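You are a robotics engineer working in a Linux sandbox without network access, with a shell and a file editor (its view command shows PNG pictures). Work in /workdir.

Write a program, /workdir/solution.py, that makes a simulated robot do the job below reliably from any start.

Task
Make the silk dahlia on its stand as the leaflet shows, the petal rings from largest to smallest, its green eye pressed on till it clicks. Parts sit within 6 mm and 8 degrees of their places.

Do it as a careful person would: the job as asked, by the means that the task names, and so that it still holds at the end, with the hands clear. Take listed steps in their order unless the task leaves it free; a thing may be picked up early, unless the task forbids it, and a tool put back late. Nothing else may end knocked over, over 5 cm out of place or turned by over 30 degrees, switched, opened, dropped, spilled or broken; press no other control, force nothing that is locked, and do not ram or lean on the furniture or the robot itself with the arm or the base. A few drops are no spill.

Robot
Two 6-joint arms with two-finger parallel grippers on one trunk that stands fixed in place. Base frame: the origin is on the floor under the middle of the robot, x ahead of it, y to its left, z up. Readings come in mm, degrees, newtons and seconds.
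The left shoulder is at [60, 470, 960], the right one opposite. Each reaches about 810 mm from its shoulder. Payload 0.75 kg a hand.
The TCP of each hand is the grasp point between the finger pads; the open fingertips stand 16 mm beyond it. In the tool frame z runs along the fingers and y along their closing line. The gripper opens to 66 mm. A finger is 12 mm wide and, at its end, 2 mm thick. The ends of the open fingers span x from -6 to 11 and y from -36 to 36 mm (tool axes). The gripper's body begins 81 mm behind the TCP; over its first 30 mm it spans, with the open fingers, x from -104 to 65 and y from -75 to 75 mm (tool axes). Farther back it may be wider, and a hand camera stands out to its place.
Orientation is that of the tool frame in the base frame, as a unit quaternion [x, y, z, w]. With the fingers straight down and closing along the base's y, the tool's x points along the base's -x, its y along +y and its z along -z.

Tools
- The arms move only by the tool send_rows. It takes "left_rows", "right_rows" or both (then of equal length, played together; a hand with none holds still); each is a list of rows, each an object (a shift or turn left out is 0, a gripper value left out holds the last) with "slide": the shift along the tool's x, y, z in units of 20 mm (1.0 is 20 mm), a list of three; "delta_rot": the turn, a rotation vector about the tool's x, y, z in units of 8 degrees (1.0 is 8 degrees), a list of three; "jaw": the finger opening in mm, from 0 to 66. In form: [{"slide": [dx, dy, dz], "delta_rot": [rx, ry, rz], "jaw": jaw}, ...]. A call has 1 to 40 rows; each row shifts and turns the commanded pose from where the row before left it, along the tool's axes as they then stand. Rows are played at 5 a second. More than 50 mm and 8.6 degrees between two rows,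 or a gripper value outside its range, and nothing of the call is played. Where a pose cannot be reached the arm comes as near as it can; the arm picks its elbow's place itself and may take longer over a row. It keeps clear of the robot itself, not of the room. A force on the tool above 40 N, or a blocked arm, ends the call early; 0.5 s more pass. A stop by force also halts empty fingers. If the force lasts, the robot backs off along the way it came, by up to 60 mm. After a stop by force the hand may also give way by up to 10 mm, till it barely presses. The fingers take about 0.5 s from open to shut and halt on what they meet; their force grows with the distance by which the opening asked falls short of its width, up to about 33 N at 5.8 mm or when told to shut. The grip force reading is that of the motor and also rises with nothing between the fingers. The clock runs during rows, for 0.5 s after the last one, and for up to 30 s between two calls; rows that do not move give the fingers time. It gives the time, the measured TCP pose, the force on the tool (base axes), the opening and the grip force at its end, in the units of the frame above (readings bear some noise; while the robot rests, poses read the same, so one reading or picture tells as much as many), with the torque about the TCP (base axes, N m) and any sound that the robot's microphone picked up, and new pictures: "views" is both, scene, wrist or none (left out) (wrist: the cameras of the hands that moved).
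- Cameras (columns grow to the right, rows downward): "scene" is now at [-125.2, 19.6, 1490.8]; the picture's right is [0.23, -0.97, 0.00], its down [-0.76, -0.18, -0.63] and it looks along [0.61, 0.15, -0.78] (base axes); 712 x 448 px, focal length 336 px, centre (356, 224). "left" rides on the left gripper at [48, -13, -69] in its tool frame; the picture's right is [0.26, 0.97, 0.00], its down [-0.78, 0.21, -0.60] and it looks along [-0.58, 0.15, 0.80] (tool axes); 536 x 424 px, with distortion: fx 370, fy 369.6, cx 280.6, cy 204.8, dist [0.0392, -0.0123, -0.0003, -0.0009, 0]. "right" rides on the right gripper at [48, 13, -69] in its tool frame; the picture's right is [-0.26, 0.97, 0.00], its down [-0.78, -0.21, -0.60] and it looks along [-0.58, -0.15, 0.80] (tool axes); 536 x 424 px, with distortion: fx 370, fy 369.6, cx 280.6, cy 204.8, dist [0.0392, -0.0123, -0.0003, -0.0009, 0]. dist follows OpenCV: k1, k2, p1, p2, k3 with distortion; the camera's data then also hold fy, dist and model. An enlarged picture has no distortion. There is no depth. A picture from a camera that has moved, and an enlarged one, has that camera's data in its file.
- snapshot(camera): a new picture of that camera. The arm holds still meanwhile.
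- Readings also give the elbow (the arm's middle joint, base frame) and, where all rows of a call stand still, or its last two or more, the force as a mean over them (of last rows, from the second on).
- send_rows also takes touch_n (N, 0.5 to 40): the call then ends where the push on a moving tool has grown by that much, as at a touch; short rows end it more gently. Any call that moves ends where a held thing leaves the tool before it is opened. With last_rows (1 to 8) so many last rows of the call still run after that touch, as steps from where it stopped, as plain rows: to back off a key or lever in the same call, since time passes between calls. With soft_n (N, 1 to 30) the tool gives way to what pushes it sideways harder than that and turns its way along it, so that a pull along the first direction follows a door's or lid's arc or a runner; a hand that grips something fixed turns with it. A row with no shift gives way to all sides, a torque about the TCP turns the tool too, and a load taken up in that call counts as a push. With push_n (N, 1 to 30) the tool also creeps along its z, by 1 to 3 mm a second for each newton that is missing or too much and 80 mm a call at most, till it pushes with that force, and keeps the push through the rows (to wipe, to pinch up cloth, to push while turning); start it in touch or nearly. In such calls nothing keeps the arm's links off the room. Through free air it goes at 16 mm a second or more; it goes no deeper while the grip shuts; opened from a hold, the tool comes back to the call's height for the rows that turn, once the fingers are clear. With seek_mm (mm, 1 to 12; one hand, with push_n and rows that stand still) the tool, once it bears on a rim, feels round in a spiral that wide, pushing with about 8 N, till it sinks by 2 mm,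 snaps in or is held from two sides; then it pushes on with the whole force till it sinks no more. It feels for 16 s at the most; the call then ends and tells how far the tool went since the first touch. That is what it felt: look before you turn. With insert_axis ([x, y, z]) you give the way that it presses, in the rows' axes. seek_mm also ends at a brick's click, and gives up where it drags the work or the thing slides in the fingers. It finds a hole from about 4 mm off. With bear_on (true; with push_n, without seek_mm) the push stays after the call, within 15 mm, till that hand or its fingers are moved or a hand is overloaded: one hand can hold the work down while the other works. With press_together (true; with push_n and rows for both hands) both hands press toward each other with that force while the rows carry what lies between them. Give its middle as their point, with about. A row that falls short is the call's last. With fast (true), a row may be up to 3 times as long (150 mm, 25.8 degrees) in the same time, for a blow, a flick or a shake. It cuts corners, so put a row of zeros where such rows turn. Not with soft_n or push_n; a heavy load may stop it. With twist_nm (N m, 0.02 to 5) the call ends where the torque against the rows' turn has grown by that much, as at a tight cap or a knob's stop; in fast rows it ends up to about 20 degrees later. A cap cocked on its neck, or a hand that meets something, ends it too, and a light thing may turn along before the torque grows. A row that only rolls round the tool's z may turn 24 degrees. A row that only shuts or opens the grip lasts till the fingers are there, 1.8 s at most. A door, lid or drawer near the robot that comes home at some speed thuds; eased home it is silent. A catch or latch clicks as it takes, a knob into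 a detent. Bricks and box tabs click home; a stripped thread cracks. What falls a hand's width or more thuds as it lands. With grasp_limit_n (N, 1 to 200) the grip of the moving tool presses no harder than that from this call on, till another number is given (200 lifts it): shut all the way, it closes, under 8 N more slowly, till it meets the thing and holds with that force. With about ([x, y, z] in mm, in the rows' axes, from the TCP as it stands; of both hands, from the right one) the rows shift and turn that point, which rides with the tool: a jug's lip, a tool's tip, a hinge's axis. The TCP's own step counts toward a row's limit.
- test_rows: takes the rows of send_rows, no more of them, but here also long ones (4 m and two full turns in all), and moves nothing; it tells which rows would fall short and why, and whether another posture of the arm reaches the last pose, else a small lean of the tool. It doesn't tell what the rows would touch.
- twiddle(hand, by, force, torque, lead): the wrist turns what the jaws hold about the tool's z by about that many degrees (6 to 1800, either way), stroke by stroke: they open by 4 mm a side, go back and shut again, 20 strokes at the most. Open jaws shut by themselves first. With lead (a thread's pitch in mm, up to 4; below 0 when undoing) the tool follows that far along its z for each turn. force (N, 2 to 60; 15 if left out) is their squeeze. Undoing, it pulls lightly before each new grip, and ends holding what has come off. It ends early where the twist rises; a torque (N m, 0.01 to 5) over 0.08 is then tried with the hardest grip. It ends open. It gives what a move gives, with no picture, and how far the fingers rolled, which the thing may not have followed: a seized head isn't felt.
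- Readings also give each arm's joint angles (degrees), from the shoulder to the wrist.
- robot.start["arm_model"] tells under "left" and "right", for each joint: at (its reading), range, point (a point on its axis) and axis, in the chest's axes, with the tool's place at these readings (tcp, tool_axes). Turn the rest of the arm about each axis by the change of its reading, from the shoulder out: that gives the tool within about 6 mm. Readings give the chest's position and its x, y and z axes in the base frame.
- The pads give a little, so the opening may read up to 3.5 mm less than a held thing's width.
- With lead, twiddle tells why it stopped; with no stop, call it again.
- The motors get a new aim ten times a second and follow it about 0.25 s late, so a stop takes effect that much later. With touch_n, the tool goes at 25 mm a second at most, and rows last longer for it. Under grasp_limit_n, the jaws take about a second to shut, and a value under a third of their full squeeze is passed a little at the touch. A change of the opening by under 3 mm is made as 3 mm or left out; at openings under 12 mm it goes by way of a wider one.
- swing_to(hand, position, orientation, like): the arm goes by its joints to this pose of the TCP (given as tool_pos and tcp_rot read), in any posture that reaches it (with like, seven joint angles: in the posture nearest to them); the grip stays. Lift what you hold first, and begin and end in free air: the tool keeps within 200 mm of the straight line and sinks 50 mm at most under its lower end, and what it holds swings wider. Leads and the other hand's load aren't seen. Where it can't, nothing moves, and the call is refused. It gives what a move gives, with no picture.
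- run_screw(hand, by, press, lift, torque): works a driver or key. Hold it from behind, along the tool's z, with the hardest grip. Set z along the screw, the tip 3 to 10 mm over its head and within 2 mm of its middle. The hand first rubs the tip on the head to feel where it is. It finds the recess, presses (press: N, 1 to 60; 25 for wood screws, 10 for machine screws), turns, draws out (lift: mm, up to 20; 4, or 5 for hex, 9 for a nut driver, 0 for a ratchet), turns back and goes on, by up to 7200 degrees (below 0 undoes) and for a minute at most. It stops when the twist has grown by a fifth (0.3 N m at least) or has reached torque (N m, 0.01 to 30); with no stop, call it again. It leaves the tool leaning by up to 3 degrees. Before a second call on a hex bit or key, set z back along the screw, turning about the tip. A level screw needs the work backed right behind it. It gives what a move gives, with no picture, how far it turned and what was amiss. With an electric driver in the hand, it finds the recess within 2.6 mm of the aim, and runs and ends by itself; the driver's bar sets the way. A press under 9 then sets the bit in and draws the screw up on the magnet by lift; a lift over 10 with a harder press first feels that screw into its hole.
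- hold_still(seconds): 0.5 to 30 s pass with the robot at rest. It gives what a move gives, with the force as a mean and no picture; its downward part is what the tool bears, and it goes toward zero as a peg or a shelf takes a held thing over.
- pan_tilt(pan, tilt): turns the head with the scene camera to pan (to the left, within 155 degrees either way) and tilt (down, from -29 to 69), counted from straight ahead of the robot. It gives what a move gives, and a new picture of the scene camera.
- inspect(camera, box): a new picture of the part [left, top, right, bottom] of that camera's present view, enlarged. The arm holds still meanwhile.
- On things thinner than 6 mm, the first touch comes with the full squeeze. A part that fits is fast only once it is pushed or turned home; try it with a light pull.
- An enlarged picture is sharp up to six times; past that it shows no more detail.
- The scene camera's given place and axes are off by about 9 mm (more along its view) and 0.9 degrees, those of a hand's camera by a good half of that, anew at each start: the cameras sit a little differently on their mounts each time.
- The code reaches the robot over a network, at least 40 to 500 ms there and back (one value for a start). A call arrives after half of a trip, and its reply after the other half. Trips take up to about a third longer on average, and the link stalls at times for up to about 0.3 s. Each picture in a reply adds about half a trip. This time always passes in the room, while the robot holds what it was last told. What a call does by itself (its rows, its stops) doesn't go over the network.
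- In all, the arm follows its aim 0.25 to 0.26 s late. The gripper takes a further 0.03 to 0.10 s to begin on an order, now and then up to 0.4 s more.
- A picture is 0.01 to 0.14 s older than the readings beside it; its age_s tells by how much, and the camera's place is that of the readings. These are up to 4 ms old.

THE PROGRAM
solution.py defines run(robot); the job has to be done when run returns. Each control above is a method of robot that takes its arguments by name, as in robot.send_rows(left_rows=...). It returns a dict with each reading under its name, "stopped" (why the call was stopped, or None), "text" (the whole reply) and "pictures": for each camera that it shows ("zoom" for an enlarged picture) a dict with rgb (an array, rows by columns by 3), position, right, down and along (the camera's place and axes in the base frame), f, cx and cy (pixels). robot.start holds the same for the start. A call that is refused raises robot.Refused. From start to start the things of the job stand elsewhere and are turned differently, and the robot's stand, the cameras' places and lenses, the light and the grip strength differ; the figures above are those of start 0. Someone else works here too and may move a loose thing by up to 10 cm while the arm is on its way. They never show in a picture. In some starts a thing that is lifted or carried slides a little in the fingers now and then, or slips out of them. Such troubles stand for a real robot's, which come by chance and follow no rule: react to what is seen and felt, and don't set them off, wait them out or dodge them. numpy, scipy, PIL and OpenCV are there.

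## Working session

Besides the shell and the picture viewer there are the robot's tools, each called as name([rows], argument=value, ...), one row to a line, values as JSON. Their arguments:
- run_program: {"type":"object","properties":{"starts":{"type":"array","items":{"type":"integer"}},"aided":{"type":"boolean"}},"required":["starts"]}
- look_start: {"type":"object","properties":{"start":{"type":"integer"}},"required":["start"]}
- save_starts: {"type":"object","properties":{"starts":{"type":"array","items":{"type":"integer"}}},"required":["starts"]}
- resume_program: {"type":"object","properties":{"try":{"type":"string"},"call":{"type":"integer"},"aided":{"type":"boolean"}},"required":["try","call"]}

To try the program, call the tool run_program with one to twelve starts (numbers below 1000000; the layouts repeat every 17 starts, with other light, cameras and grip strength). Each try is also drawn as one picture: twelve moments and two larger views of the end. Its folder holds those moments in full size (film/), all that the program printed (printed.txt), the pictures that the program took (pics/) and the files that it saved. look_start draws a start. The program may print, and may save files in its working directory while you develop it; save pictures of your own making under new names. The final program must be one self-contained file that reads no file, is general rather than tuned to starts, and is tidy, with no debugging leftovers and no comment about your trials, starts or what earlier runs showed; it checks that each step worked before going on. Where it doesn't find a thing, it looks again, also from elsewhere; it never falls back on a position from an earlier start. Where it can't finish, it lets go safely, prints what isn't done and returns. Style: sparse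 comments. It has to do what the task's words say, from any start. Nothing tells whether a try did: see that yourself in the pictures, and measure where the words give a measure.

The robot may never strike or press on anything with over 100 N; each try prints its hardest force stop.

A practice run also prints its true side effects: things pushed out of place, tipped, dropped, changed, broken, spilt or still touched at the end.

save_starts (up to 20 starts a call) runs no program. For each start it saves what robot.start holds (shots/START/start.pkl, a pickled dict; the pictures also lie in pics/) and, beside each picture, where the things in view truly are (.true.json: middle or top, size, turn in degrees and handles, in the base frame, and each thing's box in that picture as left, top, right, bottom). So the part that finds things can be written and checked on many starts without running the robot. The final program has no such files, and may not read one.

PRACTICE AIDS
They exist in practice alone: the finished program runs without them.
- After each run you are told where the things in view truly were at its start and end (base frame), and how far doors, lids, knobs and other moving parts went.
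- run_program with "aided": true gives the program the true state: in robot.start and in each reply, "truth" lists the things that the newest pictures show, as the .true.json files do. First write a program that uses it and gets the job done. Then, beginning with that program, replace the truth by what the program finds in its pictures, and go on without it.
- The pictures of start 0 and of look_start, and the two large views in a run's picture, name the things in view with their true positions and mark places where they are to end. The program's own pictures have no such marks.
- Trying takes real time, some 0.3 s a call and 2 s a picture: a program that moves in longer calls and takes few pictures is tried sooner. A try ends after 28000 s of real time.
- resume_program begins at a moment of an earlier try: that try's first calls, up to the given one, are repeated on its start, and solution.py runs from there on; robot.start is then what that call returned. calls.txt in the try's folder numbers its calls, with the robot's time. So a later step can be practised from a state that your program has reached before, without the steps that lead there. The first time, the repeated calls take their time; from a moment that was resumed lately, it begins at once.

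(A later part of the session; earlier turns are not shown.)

```bash
cd /workdir && sed -n 272,602p src/g_job.py
```

```text
        for q in viewing_poses(hand, spot, self.posts(), 11):
            self.go(hand, q, jaw=60, rest=3)
            poses, mark = self.hub(hand, part, spot, UP, 35 if hand.sightings else 55 + 5 * self.tries, 45)
            biases.append(hand.view.bias)
            misses = 0 if mark > 0.6 else misses + 1
            if misses == 3:
                break
            if not misses:
                spot, scatter = hand.fit_errors(poses[0][0])
        note('calibrated', hand.hand, part.name, len(hand.sightings), hand.zero, 'scatter %.2f' % scatter if hand.sightings else '')
        if len(hand.sightings) < 8 or scatter > 1.0:
            raise Trouble(f"the {part.name} did not serve to calibrate the {hand.hand} arm")
        hand.bias = np.median(biases, 0)
        self.go(hand, PARK + [0, 0, 0, 0, -15, 0])
        hand.find_fingertips()

    def need_stand(self):
        self.search(lambda: self.stand is not None)
        if self.stand is None:
            raise Trouble("the stand is not to be seen")
        return self.stand

    def align(self):
        """Both arms see the stand's hole; their distances to it tell what their waists are off by."""
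        before = self.need_stand()
        seen = [self.measure(hand, "stand's hole", before, 48 + 4 * self.tries) for hand in self.hands]
        self.survey()
        note('stand again', self.need_stand() - before)
        if norm(self.need_stand() - before) > 4:
            raise Trouble("the stand has moved")
        ways = np.array([np.cross(UP, point - hand.shoulder)[:2] for point, hand in zip(seen, self.hands)])
        turns = np.degrees(np.linalg.solve((ways * [[1], [-1]]).T, (seen[1] - seen[0])[:2]))
        note('waists', turns, seen[0][2], seen[1][2])
        if np.abs(turns).max() > 4.5 or max(abs(point[2] - STAND_TOP) for point in seen) > 12:
            raise Trouble("the arms disagree about the stand")
        for hand, by, point in zip(self.hands, turns, seen):
            hand.correct(hand.zero + [by, 0, 0, 0, 0, 0], UP * (STAND_TOP - point[2]))
        hole = np.r_[seen[1][:2] + ways[1] * np.radians(turns[1]), STAND_TOP]
        self.head.correct(self.stand, hole)
        self.stand, self.aligned = hole, True
        self.survey()

    def take_stem(self, hand):
        tip = self.stem.place
        self.face(hand, tip, 150, (50, 35, 62)[self.tries % 3])
        tip = self.sight_level(hand, "stem's tip", tip, 30 + 5 * self.tries)
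        self.block, self.stem.place = tip - UP * 146, None
        point = hand.tip - [0, 0, 3]
        R = self.stance(hand, [tip - UP * 22, tip + UP * 40], point, leanings(UP, [44])[0])
        self.stem.place = tip
        self.go(hand, hand.ik(tip + UP * 23 - R @ point, R), jaw=60, rest=2)
        tip = self.sight_level(hand, "stem's tip", tip, 16)
        grip = tip - UP * 22
        hand.move(grip + UP * 16 - R @ point, R, 10, jaw=24)
        hand.lower(grip, point, [10, 6, 3, 1, 0, 0])
        note('stem', hand.at(point) - grip)
        self.lift_stem(hand, tip, UP)

    def take_lying_stem(self, hand):
        tip, axis = self.outline(hand, self.stem)
        tip[2] = max(tip[2], TABLE + 2.5)
        grip, point = tip - axis * 24, hand.tip - [0, 0, 1]
        R, leans = leanings(axis, range(52, 69, 4))
        R = self.stance(hand, [grip, grip + UP * 40], point, R, 60 * np.abs(R[:, 2, 1]) + np.abs(leans - 60) / 2)
        self.go(hand, hand.ik(grip + UP * 45 - R @ point, R), jaw=30)
        hand.move(grip + UP * 20 - R @ point, R, 8)
        hand.reach_for(grip - UP * 2, point, 12, -UP)
        note('lying stem', hand.at(point) - grip, hand.force, 'lean', angle(-R[:, 2], axis))
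        hand.unload()
        self.lift_stem(hand, tip, axis)

    def lift_stem(self, hand, tip, axis):
        hand.grip(0, grasp_limit_n=200)
        hand.load, self.stem.place, self.stem_taken = self.stem, None, True
        hand.held = (tip - hand.p) @ hand.R, unit(axis @ hand.R * [1, 0, 1])
        self.stem_in_hand(hand)
        hand.move(hand.p + UP * 55, step=8, rest=2)

    def stem_in_hand(self, hand):
        tip, axis = hand.held
        if not 2 < hand.width < 7:
            raise Trouble("the stem is not in the fingers")
        tip = hand.R.T @ (self.sight(hand, "stem's tip", hand.at(tip), 9, hand.R @ axis)[1] - hand.p)
        note('stem in hand', tip, hand.width)
        hand.held = tip, axis
        return tip - axis * STEM_LENGTH

    def find_foot(self, hand):
        """The fingers hide the stem's foot from their own camera, so the other hand looks at it from two sides."""
        other, posts = self.other(hand), self.posts() + shadow(hand)
        point, R = other.before_camera(280), leanings(UP, range(55, 81, 5))[0]
        q, cost = rate_poses(other, self.stand + UP * 25 - R @ point, R, posts, OPEN_FINGERS)
        sights = unit(across(R @ (point - other.seat[0]), UP))
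        skew = 10 / (1.02 - (sights @ sights.T) ** 2)
        tip, axis = hand.held
        low, rods = hand.at(tip - axis * (STEM_LENGTH - 25)), {}
        for _ in range(7):
            costs = cost + (skew[min(rods)] if rods else (cost + skew).min(1) + norm(q - other.q) / 200)
            k = np.argmin(costs)
            if len(rods) == 2 or np.isinf(costs[k]):
                break
            other.follow(route(other, q[k], posts, OPEN_FINGERS), jaw=60, rest=2)
            with contextlib.suppress(Trouble):
                spot = self.sight_level(other, "stand's hole", self.stand, 12) + low - self.stand
                rods[k] = find_rod(other.look(spot, 32), spot)
            cost[sights @ sights[k] > 0.99] = np.inf
        if len(rods) < 2:
            raise Trouble("the stem's foot is not to be seen over the stand's hole")
        offsets, sides = zip(*rods.values())
        shift = np.linalg.lstsq(sides, offsets, rcond=None)[0]
        note('foot', shift, 'angle %.0f' % angle(*sides))
        hand.held = tip, unit((hand.at(tip) - low - shift) @ hand.R)
        return tip - hand.held[1] * STEM_LENGTH

    def plant_stem(self, hand):
        axis, end = hand.held[1], self.stem_in_hand(hand)
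        R = self.stance(hand, [self.stand + UP * 40, self.stand - UP * 35], end, leanings(UP, [lean_of(axis)])[0])
        R = turn_onto(R @ axis, UP) @ R
        self.go(hand, hand.ik(self.stand + UP * 35 - R @ end, R), rest=2)
        for _ in range(8):
            guess, end = self.stem_in_hand(hand), self.find_foot(hand)
            R = turn_onto(hand.R @ hand.held[1], UP) @ hand.R
            hand.move(self.stand + UP * 18 - R @ end, R, 6)
            if norm(end - guess) < 3:
                hand.lower(self.stand, end, [13, 9, 6, 4])
                hand.hover(self.stand, end, 3, 0.7)
                if hand.sink(self.stand, end, 4):
                    hand.lower(self.stand, end, [-9, -15, -21, -26, -30], within=0.9)
                note('planted', hand.at(end) - self.stand, hand.force)
                if (hand.at(end) - self.stand)[2] < -22:
                    break
                note('MISS')
                hand.move(hand.p + UP * (self.stand[2] + 20 - hand.at(end)[2]), step=8)
        else:
            raise Trouble("the stem doesn't go into the stand")
        hand.release(60)
        self.tip = self.stand + UP * TIP_HEIGHT
        hand.move(hand.p + UP * 45)

    def set_stem(self):
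        hand = max(self.hands, key=lambda hand: hand.load is self.stem)
        if self.tip is None:
            if hand.load is None:
                hand = self.need(self.stem)
                (self.take_stem if self.stem.place[2] > STAND_TOP else self.take_lying_stem)(hand)
            self.plant_stem(hand)
        other = self.other(hand)
        tip = self.measure(hand, "stem's tip", self.tip, 10, 130)
        note('tip', tip - self.stand)
        if abs(tip[2] - self.stand[2] - TIP_HEIGHT) > 4:
            raise Trouble("the stem is not down in the stand")
        other.correct(other.zero, tip - self.measure(other, "stem's tip", tip, 9, 130))
        self.tip = tip
        self.loose.remove(self.stem)

    def hub(self, hand, part, spot, axis, spread, tilt):
        """Two poses (top, axis) of a part that one picture leaves open, and a mark up to 1."""
        if part is self.eye:
            return self.eye_pose(hand, spot, axis, spread, tilt)
        stem = [] if self.tip is None else [(*self.tip[:2], 6, self.tip[2])]
        if spread > 6:
            poses, _ = find_bore(hand.look(spot, spread + 8), spot, axis, 3.0, part.face, spread, tilt, stem)
            spot, axis, tilt = *poses[0], 14
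        return find_bore(hand.look(spot, 10), spot, axis, 3.0, part.face, 6, tilt, stem)

    def eye_pose(self, hand, top, axis, spread, tilt):
        middle = top - 7 * axis
        if spread > 6:
            middle = find_eye(hand.look(middle, spread + 10), middle, [axis], spread, 20)[0]
        view = hand.look(middle, 15)
        all_round = [UP, *unit(np.vstack([circle(UP * z, UP, 1, 8 if z else 12) for z in (0, 1, -1)]))]
        middle, axis, share = find_eye(view, middle, axes_round(axis, 14) if tilt < 30 else all_round, 6, 10)
        facing = axis @ unit(view.eye - middle)
        if tilt >= 30 and abs(facing) > 0.65:
            near = axis * np.sign(facing)
            axis = -near if find_bore(view, middle + 7 * near, near, 2.7, 7.4, 5, 14)[1] > 0.6 else near
            middle, axis, share = find_eye(view, middle, [axis], 4, 10)
        return [(middle + 7 * axis, axis)] * 2, share

    def locate(self, hand, part, spread=40):
        """The top and axis of a loose part, from two views that agree."""
        spot, found, ways = part.place, [], [UP, *unit(UP + circle(0, UP, 0.53 + 0.05 * self.tries, 6))]
        while ways:
            try:
                self.face(hand, spot, 150 if found else 180, axis=ways.pop(0))
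            except Trouble:
                continue
            poses, mark = self.hub(hand, part, spot, UP, 12 if found else spread, 56)
            note('   view', poses[0][0] - part.place, 'tilt %.0f %.0f mark %.2f' % (angle(poses[0][1], UP), angle(poses[1][1], UP), mark))
            if mark < 0.5:
                continue
            sight = unit(hand.view.eye - poses[0][0])
            for (top, axis), (earlier, earlier_sight) in sorted(((a, b) for a in poses for b in found),
                                                                key=lambda pair: angle(pair[0][1], pair[1][0][1])):
                if angle(sight, earlier_sight) > 12 and angle(axis, earlier[1]) < 9 and norm(top - earlier[0]) < 6:
                    axis = unit(axis + earlier[1])
                    return top, UP * np.sign(axis[2]) if abs(axis[2]) > 0.997 else axis
            found += [(pose, sight) for pose in poses]
            spot = poses[0][0] - (7 * (poses[0][1] - UP) if part is self.eye else 0)
            ways.sort(key=lambda way: min(angle(way, pose[1]) for pose in poses) + norm(way - heading(hand.q[0] + 180)) * 10)
        part.ruled_out.append(part.place)
        raise Trouble(f"the {part.name} is not where it was seen")

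    def over_stem(self, part):
        return [self.tip + UP * (part.length - part.depth + height) for height in (40, -12)]

    def placing_costs(self, hand, part):
        R, leans = leanings(UP, part.leans)
        return R, self.rate(hand, self.over_stem(part), part.grip_point(hand), R) + np.abs(leans - min(40, leans[0] - 5)) / 6

    def can_place(self, hand, part):
        return part is self.stem or np.isfinite(self.placing_costs(hand, part)[1].min())

    def sight_tip(self, hand):
        self.tip = self.sight_level(hand, "stem's tip", self.tip, 25 if self.tries > 1 else 9)

    def sight_leaves(self, hand):
        top = self.tip - UP * self.seat(self.parts[0])
        self.face(hand, top, 230, 35)
        self.leaves = find_leaves(hand.look(top, 60), top, UP)
        note('leaves', np.degrees(np.arctan2(*self.leaves[1::-1])))

    def find_tip(self, hand, part):
        """Measure the stem's tip from the posture in which the part is to go on."""
        R, costs = self.placing_costs(hand, part)
        R = R[np.argmin(costs)]
        self.go(hand, hand.ik(self.over_stem(part)[0] - R @ part.grip_point(hand), R), jaw=60, rest=2)
        self.sight_tip(hand)

    def askew(self, leaves):
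        """The cost of leaves that don't point like those on the stem, as the leaflet has them."""
        off = 0.0 if self.leaves is None else 90 - np.abs(angle(leaves, self.leaves) - 90)
        return np.where(off > 7, np.inf if self.tries < 3 else off, off ** 2 / 12)

    def choose_grasp(self, hand, part, grip, axis, way):
        """Tool axes from which the part can be both taken and put on, else just taken, to be set down better."""
        point, R = part.grip_point(hand), leanings(axis, part.leans)[0]
        placing, costs = self.placing_costs(hand, part)
        costs = costs.reshape(len(part.leans), 1, -1)
        if part is self.upper_collar:
            leaves = find_leaves(hand.look(grip, 60), grip + axis * part.depth, axis)
            held = (leaves @ R).reshape(len(part.leans), -1, 3)
            costs = costs + self.askew(np.einsum("lpij,lgj->lgpi", placing.reshape(len(held), -1, 3, 3), held))
        costs = np.broadcast_to(np.minimum(costs.min(2), 55), (len(costs), len(R) // len(costs))).ravel()
        if part in (self.crown, self.eye) or axis[2] < 0 or self.under_leaves():
            turning, leans = leanings(axis, np.outer([-1, 1], [90, 100, 135, 138, 141, 145]).ravel())
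            R, costs = np.vstack([R, turning]), np.r_[costs, 60 + 4 * np.maximum(np.abs(leans) - 138, 0)]
        fingers = grip + np.einsum("nij,kj->nki", R, finger_cloud(part.jaw) + hand.tip - point)
        gap = np.minimum(gap_to(fingers, self.posts() + self.others(part)), fingers[..., 2] - TABLE + 9).min(1)
        costs = costs + (np.maximum(12 - gap, 0) / 3) ** 2
        if part is self.eye or axis[2] < 0.5:
            costs = costs + np.maximum(grip[2] - 6 - fingers[..., 2].min(1), 0) ** 2
        for closing in part.tried:
            costs = costs + 8 * np.abs(R[:, :, 1] @ closing) ** 8
        R = self.stance(hand, [grip, grip - way * 40], point, R, costs)
        part.tried.append(R[:, 1])
        return R

    def grasp(self, hand, part, top, axis):
        """Close the fingers on a part; gives the way they came."""
        depth = part.depth if axis[2] > -0.5 else part.length - part.depth
        way = -UP if part is self.eye else -axis
        point, grip = part.grip_point(hand), top - axis * depth
        R = self.choose_grasp(hand, part, grip, axis, way)
        clear = part.rim + part.depth + 7 if part.outside else part.depth + 5
        self.go(hand, hand.ik(grip - way * (clear + 35) - R @ point, R), jaw=part.jaw)
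        hand.move(grip - way * (clear + 10) - R @ point, R, 8, rest=2)
        poses, mark = self.hub(hand, part, top, axis, 6, 14)
        if mark < 0.4:
            raise Trouble(f"the {part.name} has moved")
        grip = poses[0][0] - (poses[0][1] if part is self.eye else axis) * depth
        for last in (False, False, True):
            short = hand.reach_for(grip, point, clear, way)
            note('at', hand.R.T @ (hand.at(point) - grip), 'up %.1f' % short, hand.force, 'tilt %.0f' % angle(axis, UP), 'lean %.0f' % angle(-R[:, 2], axis))
            if short > -2 or last or not part.outside:
                break
            hand.move(grip - way * (clear + 10) - R @ point, R, 8)
        if short > 3:
            raise Trouble(f"the fingers don't get at the {part.name}")
        hand.unload()
        hand.grip(0, grasp_limit_n=200 if part is self.eye else 10 if part.outside else 15)
        if hand.width < 2 and part in self.cups and top[2] > BOARD + 13:
            hand.grip(part.jaw)
            self.turn_over(hand, part, top - axis * part.length, -axis)
            raise Trouble(f"the {part.name} lay upside down")
        hand.load, hand.held = part, (hand.R.T @ (grip + axis * depth - hand.p), hand.R.T @ axis)
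        part.place, part.seen_axis, part.threaded = None, None, False
        self.in_hand(hand)
        if not self.well_held(hand):
            hand.release(part.jaw)
            raise Trouble(f"the grip on the {part.name} is poor")
        return way

    def turn_over(self, hand, part, top, axis):
        """Take a part that has tumbled from above, and set it down nearer to upright."""
        point, grip = part.grip_point(hand), top + axis * (part.rim - (2 if part in self.cups else 6))
        R, under = self.choose_grasp(hand, part, grip, axis, -UP), self.under_leaves()
        self.go(hand, hand.ik(grip + UP * 50 - R @ point, R), jaw=part.jaw)
        hand.move(grip + UP * 28 - R @ point, R, 8)
        hand.reach_for(grip, point, 18, -UP)
        note('turn over', hand.at(point) - grip, hand.force, 'lean %.0f' % lean_of(axis @ R))
        hand.unload()
        hand.grip(0, grasp_limit_n=15)
        hand.load, hand.held, part.place = part, ((top - hand.p) @ hand.R, axis @ hand.R), None
        note('width', hand.width, hand.force)
        if under:
            self.draw_out(hand)
        self.back_off(hand)
        if hand.width < 10:
            raise Trouble(f"the {part.name} is not in the fingers")
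        part.place = self.set_down(hand)
        self.back_off(hand)

    def draw_out(self, hand):
        """Bring the held part out from under the leaves, as far and as straight as the arm can."""
        hand.move(hand.p + UP * 5, step=3)
        aside = across(hand.at(hand.held[0]) - self.tip, UP)
        shifts = np.array([turn(UP * by) @ unit(aside) * (62 + hand.load.size / 2 - norm(aside)) * share
                           for share in (1, 0.7, 0.4) for by in (0, -25, 25, -50, 50)])
        q = hand.ik(hand.p + shifts, hand.R)
        fit = (hand.margin(q) > 0) & (clearance(hand, q, self.walls + self.holder(), NOTHING) > 3)
        note('NOTE draw out', np.argmax(fit), fit.any())
        if fit.any():
            hand.move(hand.p + shifts[np.argmax(fit)], step=8)

    def well_held(self, hand):
        """The pads have to cover enough of a hub or the eye, but not reach down to where the stamens will be."""
        part, (top, axis) = hand.load, hand.held
        if part.outside and part is not self.eye or abs(lean_of(axis)) > 75:
            return True
        covered, reached = hand.tip[2] - top[2], (top - hand.tip + [5, 0, 0]) @ axis
```

```bash
cd /workdir && sed -n 122,175p runs/088_start242/notes.txt | cut -c1-150; cat src/f_table.py
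```

```text
  [632] NOTE DROP 96 mm ring [-22.14  42.54  33.64]
  [634] TROUBLE test drop
  [653] top 96 mm ring dz -6.4 miss 0.3 share 0.87
  [658] top 96 mm ring dz -8.2 miss 0.0 share 0.82
  [663] top 96 mm ring dz -6.6 miss 0.2 share 0.85
  [668] top 96 mm ring dz -7.6 miss 0.3 share 0.81
  [672]    view [0. 0. 0.] tilt 0 0 mark 0.00
  [675]    view [32.25  9.73 31.75] tilt 25 25 mark 0.00
  [678]    view [ 66.89  67.89 -53.14] tilt 55 114 mark 0.13
  [681]    view [-25.71  18.94  49.84] tilt 46 46 mark 0.00
  [684]    view [-3.06  5.09 48.07] tilt 14 14 mark 0.00
  [687]    view [ 22.38 -40.85  26.15] tilt 15 15 mark 0.00
  [690]    view [ 30.9  -38.92  29.94] tilt 11 101 mark 0.18
  [695]    view [0. 0. 0.] tilt 0 0 mark 0.00
  [698]    view [35.65  7.89 39.53] tilt 37 37 mark 0.00
  [701]    view [  7.76 -43.59 -13.06] tilt 31 31 mark 0.00
  [704]    view [-14.18 -47.92 -19.48] tilt 64 99 mark 0.18
  [707]    view [-6.97 18.94 60.24] tilt 61 112 mark 0.12
  [710]    view [0. 0. 0.] tilt 0 0 mark 0.00
  [713]    view [ 27.94 -71.84  -7.98] tilt 29 29 mark 0.00
  [720]    view [ 7.64 -3.51 14.93] tilt 5 20 mark 0.88
  [723]    view [ 6.95 -2.5  14.  ] tilt 5 72 mark 0.89
  [725] span 96 76.0
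  [725] TROUBLE a smaller ring lies where the 96 mm ring was expected
  [740] SURVEY 96 mm ring [374.72 158.06 757.  ] [458.1  233.86 757.  ]
  [740] SURVEY 82 mm ring [457.14 233.49 757.  ] [376.85 159.82 757.  ]
  [746]    view [-11.97  -5.34   0.95] tilt 4 5 mark 0.89
  [749]    view [-12.4   -4.76   0.05] tilt 0 65 mark 0.93
  [751] span 96 76.0
  [751] TROUBLE a smaller ring lies where the 96 mm ring was expected
  [766] SURVEY 96 mm ring [458.1  233.86 757.  ] None
  [766] SURVEY 82 mm ring [376.85 159.82 757.  ] [457.13 233.47 757.  ]
  [766] SURVEY 62 mm ring [ 603.33 -169.3   757.  ] [376.02 159.56 757.  ]
  [774] SURVEY 96 mm ring None None
  [774] NOTE search [600.  90. 740.]
  [782]    view [-8.08 -7.67 14.62] tilt 5 26 mark 0.88
  [785]    view [-8.19 -6.03 14.07] tilt 5 76 mark 0.82
  [787] span 96 76.0
  [787] TROUBLE a smaller ring lies where the 96 mm ring was expected
  [802] SURVEY 96 mm ring [391.37 161.9  757.  ] None
  [810] SURVEY 96 mm ring None None
  [810] NOTE search [600.  90. 740.]
  [812] NOTE search [600. -90. 740.]
  [815] NOTE search [380. 130. 740.]
  [824]    view [ 3.05 -1.55 14.56] tilt 4 15 mark 0.89
  [827]    view [ 3.5   0.41 13.98] tilt 6 79 mark 0.88
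  [829] span 96 78.0
  [829] TROUBLE a smaller ring lies where the 96 mm ring was expected
Stopped, as a smaller ring lies where the 96 mm ring was expected. Not in place: 96 mm ring, 82 mm ring, 62 mm ring, 48 mm ring, stamen crown, eye.
END calls 837 cpu 142
rss 503


PINE = np.array([170, 142, 106])
LEAFLET = ((-205, 0), (205, 0)), ((-200, 95), (200, 95)), ((-210, 0), (-210, 130)), ((210, 0), (210, 130))


def blurred(image, width):
    return cv2.GaussianBlur(image.astype(np.float32), (0, 0), width, borderType=cv2.BORDER_REPLICATE)


def room(mask):
    """The distance from each pixel to the nearest one outside the mask."""
    return cv2.distanceTransform(mask.astype(np.uint8), cv2.DIST_L2, 5)


def peaks(score, least, apart):
    """Pixels of the score's peaks, the highest first."""
    rows, columns = np.nonzero((score > least) & (score == ndimage.maximum_filter(score, apart)))
    found = []
    for k in np.argsort(-score[rows, columns])[:200]:
        if all(norm(pixel - [columns[k], rows[k]]) > apart / 2 for pixel in found):
            found.append(np.array([columns[k], rows[k]], float))
    return found


def match(image, shape, reach, turns, step=2):
    """How much more of the image lies inside shape(u, v) than round it, and at which turn most so."""
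    small = cv2.resize(image.astype(np.float32), None, fx=1 / step, fy=1 / step, interpolation=cv2.INTER_AREA)
    y, x = np.mgrid[-reach // step:reach // step + 1, -reach // step:reach // step + 1] * step
    scores = []
    for c, s, _ in heading(turns):
        inside, outside = shape(x * c + y * s, y * c - x * s)
        scores.append(cv2.filter2D(small, -1, np.float32(inside / inside.sum() - outside / outside.sum())))
    size, best = image.shape[::-1], np.float32(turns)[np.argmax(scores, 0)]
    return cv2.resize(np.max(scores, 0), size), cv2.resize(best, size, interpolation=cv2.INTER_NEAREST)


def collar_shape(u, v):
    leaves = np.hypot((np.abs(u) - 34) / 27, v / 15)
    return (leaves < 0.9) | (np.hypot(u, v) < 6), (leaves > 1.2) & (leaves < 1.5) & (np.abs(u) > 10)


def rod_shape(u, v):
    return (np.abs(u) < 88) & (np.abs(v) < 2.5), (np.abs(u) < 88) & (np.abs(np.abs(v) - 11) < 3)


class Table(View):
    """Pictures from one place, joined to a view straight down with a pixel to the millimetre of the table."""

    def __init__(self, views):
        eye, corner = views[0].eye, np.array(AREA)[::-1, 0]
        Camera.__init__(self, eye, [[0, 1, 0], [1, 0, 0], -UP], eye[2] - TABLE, eye[1::-1] - corner, np.ptp(AREA, 1)[::-1])
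        self.pixels = np.dstack(np.indices(self.size[::-1])[::-1]) + 0.5
        self.points = self.place(self.pixels, TABLE)
        total, weights = 0.0, 1e-6
        for view in views:
            pixels = view.project(self.points)
            weight = np.clip(np.minimum(pixels, view.size - pixels).min(-1), 0, 20) * (view.depth(self.points) > 0)
            total, weights = total + view.colours(pixels) * weight[..., None], weights + weight
        self.open = weights > 2
        rgb = total / weights[..., None]
        self.rgb = blurred(rgb * PINE / np.median(rgb[self.open], 0), 0.7)
        hue, self.saturation, self.value = cv2.split(cv2.cvtColor(self.rgb / 255, cv2.COLOR_RGB2HSV))
        self.hue = (hue + 90) % 360 - 90

    def place(self, pixels, z):
        return self.on_plane(pixels, UP * z)

    def coloured(self, low, high, saturation):
        return self.open & (self.hue > low) & (self.hue < high) & (self.saturation > saturation)

    def outline(self, points):
        mask = np.zeros(self.open.shape, np.uint8)
        return cv2.fillConvexPoly(mask, cv2.convexHull(self.project(points).astype(np.int32)), 1) > 0

    def covered(self, posts):
        """What lies in or behind these posts."""
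        mask = np.zeros(self.open.shape, bool)
        for x, y, radius, top in posts:
            mask |= self.outline(np.vstack([circle([x, y, z], UP, radius) for z in (TABLE, min(top, self.eye[2] - 60))]))
        return mask

    def top(self):
        """What lies behind the table's front edge."""
        wood = blurred(self.coloured(20, 55, 0.2) & (self.value > 0.36), 4) > 0.8
        right, left = np.median(wood.argmax(0).reshape(2, -1), 1)
        return self.pixels[..., 1] > right + (left - right) * (2 * self.pixels[..., 0] / self.size[0] - 0.5) + 12

    def leaflet(self):
        """Posts along the leaflet, which leans back by 30 degrees; found by its edges and its lowest rule."""
        field, best = edge_field(self, 0.25), (0.1, [])
        feet = np.stack(np.meshgrid(np.arange(590, 850, 4), np.arange(-240, 241, 4), TABLE), -1).reshape(-1, 1, 3)
        for back, size in itertools.product(heading(np.arange(-18, 19, 2)), (0.97, 1, 1.03)):
            sheet, scores = np.array([np.cross(UP, back), back / 2 + UP * 0.866]) * size, []
            for line in LEAFLET:
                pixels = self.project(feet + np.linspace(*line, 24) @ sheet)
                dx, dy = unit(pixels[:, -1] - pixels[:, 0]).T
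                found = cv2.remap(field, np.float32(pixels / 4 - 0.5), None, cv2.INTER_LINEAR).mean(1)
                scores.append(np.maximum(found[:, 0] * (dy * dy - dx * dx) - found[:, 1] * 2 * dx * dy, 0.03))
            score = np.exp(np.log(scores).mean(0))
            if score.max() > best[0]:
                best = score.max(), feet[np.argmax(score)] + back * 58 + sheet[0] * np.arange(-180, 181, 20)[:, None]
        return [(x, y, 66, 1005) for x, y, _ in best[1]]

    def stand(self, guess, spread):
        """The middle of the stand's top."""
        def is_grey(view, top, axis):
            columns, rows = np.clip(view.project(circle(top, axis, 42)), 0, view.size - 1).astype(int).T
            return np.percentile(self.saturation[rows, columns], 20) < 0.2

        top, _, share = find_shape(self, guess, [UP], rim_lines, 2, spread, is_grey, 0.1, 20)
        return self.place(self.project(top), STAND_TOP) if share > 0.3 else None

    def rods(self):
        """What is green, and what of that is thin."""
        green = self.coloured(52, 150, 0.25)
        return green, green & (room(room(green) < 5) > 7)

    def standing_stem(self):
        """The stem's tip."""
        green, thin = self.rods()
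        heights = np.arange(-KNOB - 10, 11, 2)
        tips = self.place(self.pixels[thin][::2], BOARD + STEM_LENGTH)
        pixels = np.moveaxis(self.project(tips[:, None] + UP * heights[:, None]) - 0.5, -1, 0)[::-1]
        green, thin = (ndimage.map_coordinates(np.float32(room(~mask) < 3), pixels, order=0) for mask in (green, thin))
        score = (green @ (heights < 0) + thin @ np.where((heights > -KNOB) & (heights < 0), 1, -2)) / len(heights) / 2
        return tips[np.argmax(score)] if score.max(initial=0) > 0.5 else None

    def lying_stem(self):
        """The stem's middle."""
        found = peaks(match(self.rods()[1], rod_shape, 90, np.arange(0, 180, 2.0))[0], 0.35, 100)
        return self.place(found[0], BOARD) if found else None

    def greens(self, collars, posts):
        """Pixels that may be leaf collars, and those that may be the calyx."""
        green, found = self.coloured(76, 150, 0.25) & ~self.covered(posts), []
        green = room(room(green) < 4) <= 4
        for _ in range(collars):
            score, turns = match(green, collar_shape, 80, np.arange(0, 180, 10.0))
            for pixel in peaks(score, 0.55, 60)[:1]:
                c, s, _ = heading(turns[int(pixel[1]), int(pixel[0])])
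                offsets = self.pixels - pixel
                green &= np.hypot((offsets @ [c, s] / 68) ** 2, (offsets @ [-s, c] / 25) ** 2) > 1
                found.append(pixel)
        rest = peaks(blurred(green, 12), 0.07, 45)
        return found + rest[::-1], rest

    def pinks(self):
        """The middle, width and thickest place of each pink patch; patches that touch are parted at their neck."""
        pink = ndimage.binary_fill_holes(self.coloured(-60, 10, 0.2))
        depth, labels = blurred(room(pink), 4), ndimage.label(pink)[0]
        seeds = np.array(peaks(depth, 7, 51)).reshape(-1, 2)
        cells = tuple(seeds.astype(int).T[::-1])
        found = []
        for k, label in enumerate(labels[cells]):
            pixels = self.pixels[labels == label]
            pixels = pixels[np.argmin(norm(pixels[:, None] - seeds) - depth[cells] + 1e4 * (labels[cells] != label), 1) == k]
            if len(pixels) > 300:
                points = self.place(cv2.convexHull(np.float32(pixels))[:, 0], BOARD + 18)
                points = across(points, unit(points.mean(0) - self.eye))
                found.append((pixels.mean(0), norm(points[:, None] - points).max(), seeds[k]))
        return found

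    def creams(self, posts):
        """The cream ring hardly differs from the table but by the edges of its petals."""
        white = self.open & (self.saturation < 0.22) & (self.value > 0.8)
        plain = (self.coloured(12, 55, 0) & (self.saturation < 0.62) | white) & ~self.covered(posts)
        light = np.log(self.value + 0.05)
        gy, gx = np.gradient(light - blurred(light, 2.5))
        strength = np.hypot(gx, gy) + 1e-6
        weight = np.clip(strength / 0.012 - 0.6, 0, 1) * (room(plain) > 7) * (self.value > 0.9 * blurred(self.value, 14))
        xx, xy, yy = (blurred(weight * a * b / strength ** 2, 11) for a, b in ((gx, gx), (gx, gy), (gy, gy)))
        score = xx + yy - np.hypot(xx - yy, 2 * xy)
        return peaks(score, 0.14, 50)[:3]

    def find(self, parts, posts):
        """Places at which each part may lie, the likeliest first; the posts are things that could pass for one."""
        collars, calyxes = self.greens(sum(part.colour == "leaf" for part in parts), posts)
        pixels = {"leaf": collars, "green": calyxes, "cream": self.creams(posts),
                  "yellow": peaks(blurred(self.coloured(30, 52, 0.68), 8), 0.15, 40),
                  "lime": peaks(blurred(room(self.coloured(52, 78, 0.5)) > 2.5, 5), 0.15, 30)}
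        found = {part: pixels.get(part.colour, []) for part in parts}
        rings, pinks = [part for part in parts if part.colour == "pink"], self.pinks()
        misfit = np.array([width for _, width, _ in pinks]) - 0.965 * np.array([ring.size for ring in rings])[:, None]
        refused = [[sum(norm(self.project(place) - pixel) < 25 for place in ring.too_small) for pixel, _, _ in pinks]
                   for ring in rings]
        cost = np.minimum(misfit ** 2, 200 + np.abs(misfit)) + 500 * np.reshape(refused, misfit.shape)
        for ring, pink in zip(*linear_sum_assignment(cost)):
            if misfit[ring, pink] > -30:
                middle, _, thickest = pinks[pink]
                found[rings[ring]] = [middle if misfit[ring, pink] < 10 else thickest]
        return {part: [np.r_[self.place(pixel, BOARD + (part.length + part.rim) * 0.6)[:2], BOARD + part.length]
                       for pixel in found[part]] for part in parts}

    def free_spots(self, hands, radius, things, posts):
        """Bare places on the table, first those well within these hands' reach and with room to work."""
        light = blurred(self.rgb[..., 1], 5)
        bare = (self.coloured(30, 64, 0.08) | self.open & (light > 0.95 * light.max())) & ~self.covered(things)
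        bare &= (np.abs(self.rgb[..., 1] - light) < 0.15 * light) & (light > 0.75 * ndimage.grey_closing(light, (1, 331)))
        gap = room(np.pad(blurred(bare, 1.5) > 0.5, 1))[1:-1, 1:-1] - radius
        reach = np.max([np.abs(norm(self.points[..., :2] - hand.shoulder[:2]) - 470) for hand in hands], 0)
        cost = np.maximum(35 - gap, 0) * 10 + reach + 10 * np.maximum(reach - 190, 0)
        room_round = np.minimum(gap_to(self.points, posts), self.points[..., 1] - AREA[1][0] - 20)
        cost += 200 * (self.points[..., 0] < 340) + np.maximum(140 - room_round, 0)
        return self.points[::25, ::25].reshape(-1, 3)[np.argsort(cost[::25, ::25].ravel())[:150]]
```

View /workdir/runs/088_start242/film.png

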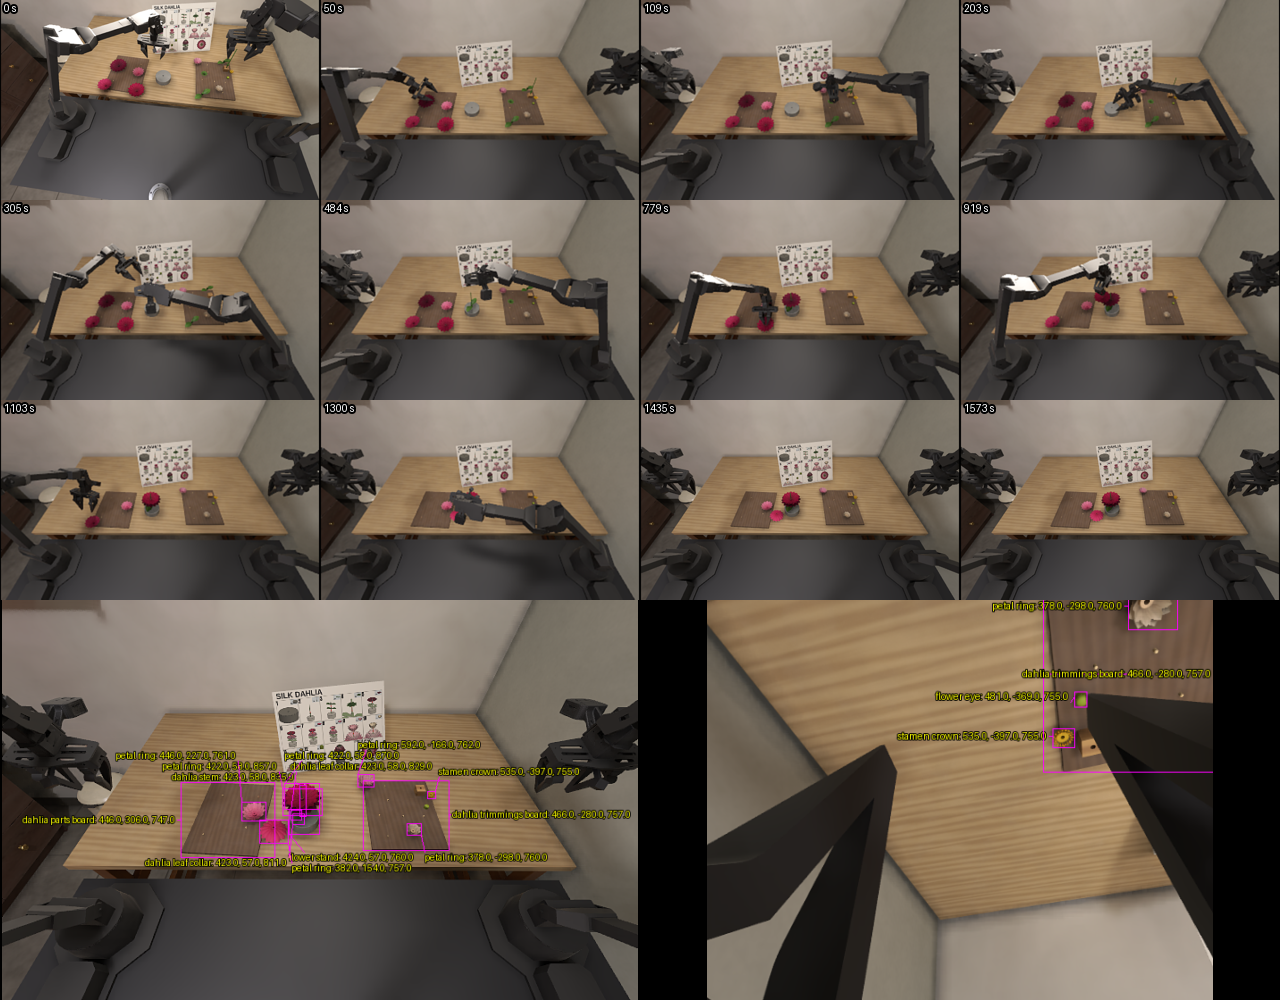

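```bash
cd /workdir && cp -r src /tmp/src_088 && cat final.sh && ./final.sh && cp solution.py /tmp/final_089.py && wc -l solution.py && grep -n -E "note\(|# dev|truth|open\(|pickle" solution.py; python3 -m pyflakes solution.py 2>&1 | head; md5sum solution.py
```

```text
#!/bin/bash
# final build: no dev lines
cd /workdir; cat src/[a-y]_*.py | grep -v -E '^\s*(if .*: )?note\(|# dev$' > solution.py; python3 -m py_compile solution.py && grep -n -E "note|print\(" solution.py; wc solution.py
2014:        print(f"The {hand.hand} hand could not be put away.")
2022:        print(f"Stopped, as {trouble}. Not in place: {', '.join(part.name for part in job.loose)}.")
  2025  12950 102183 solution.py
2025 solution.py
python3.13: No module named pyflakes
ea909a5a2247fe5392eed417818952a1  solution.py
```

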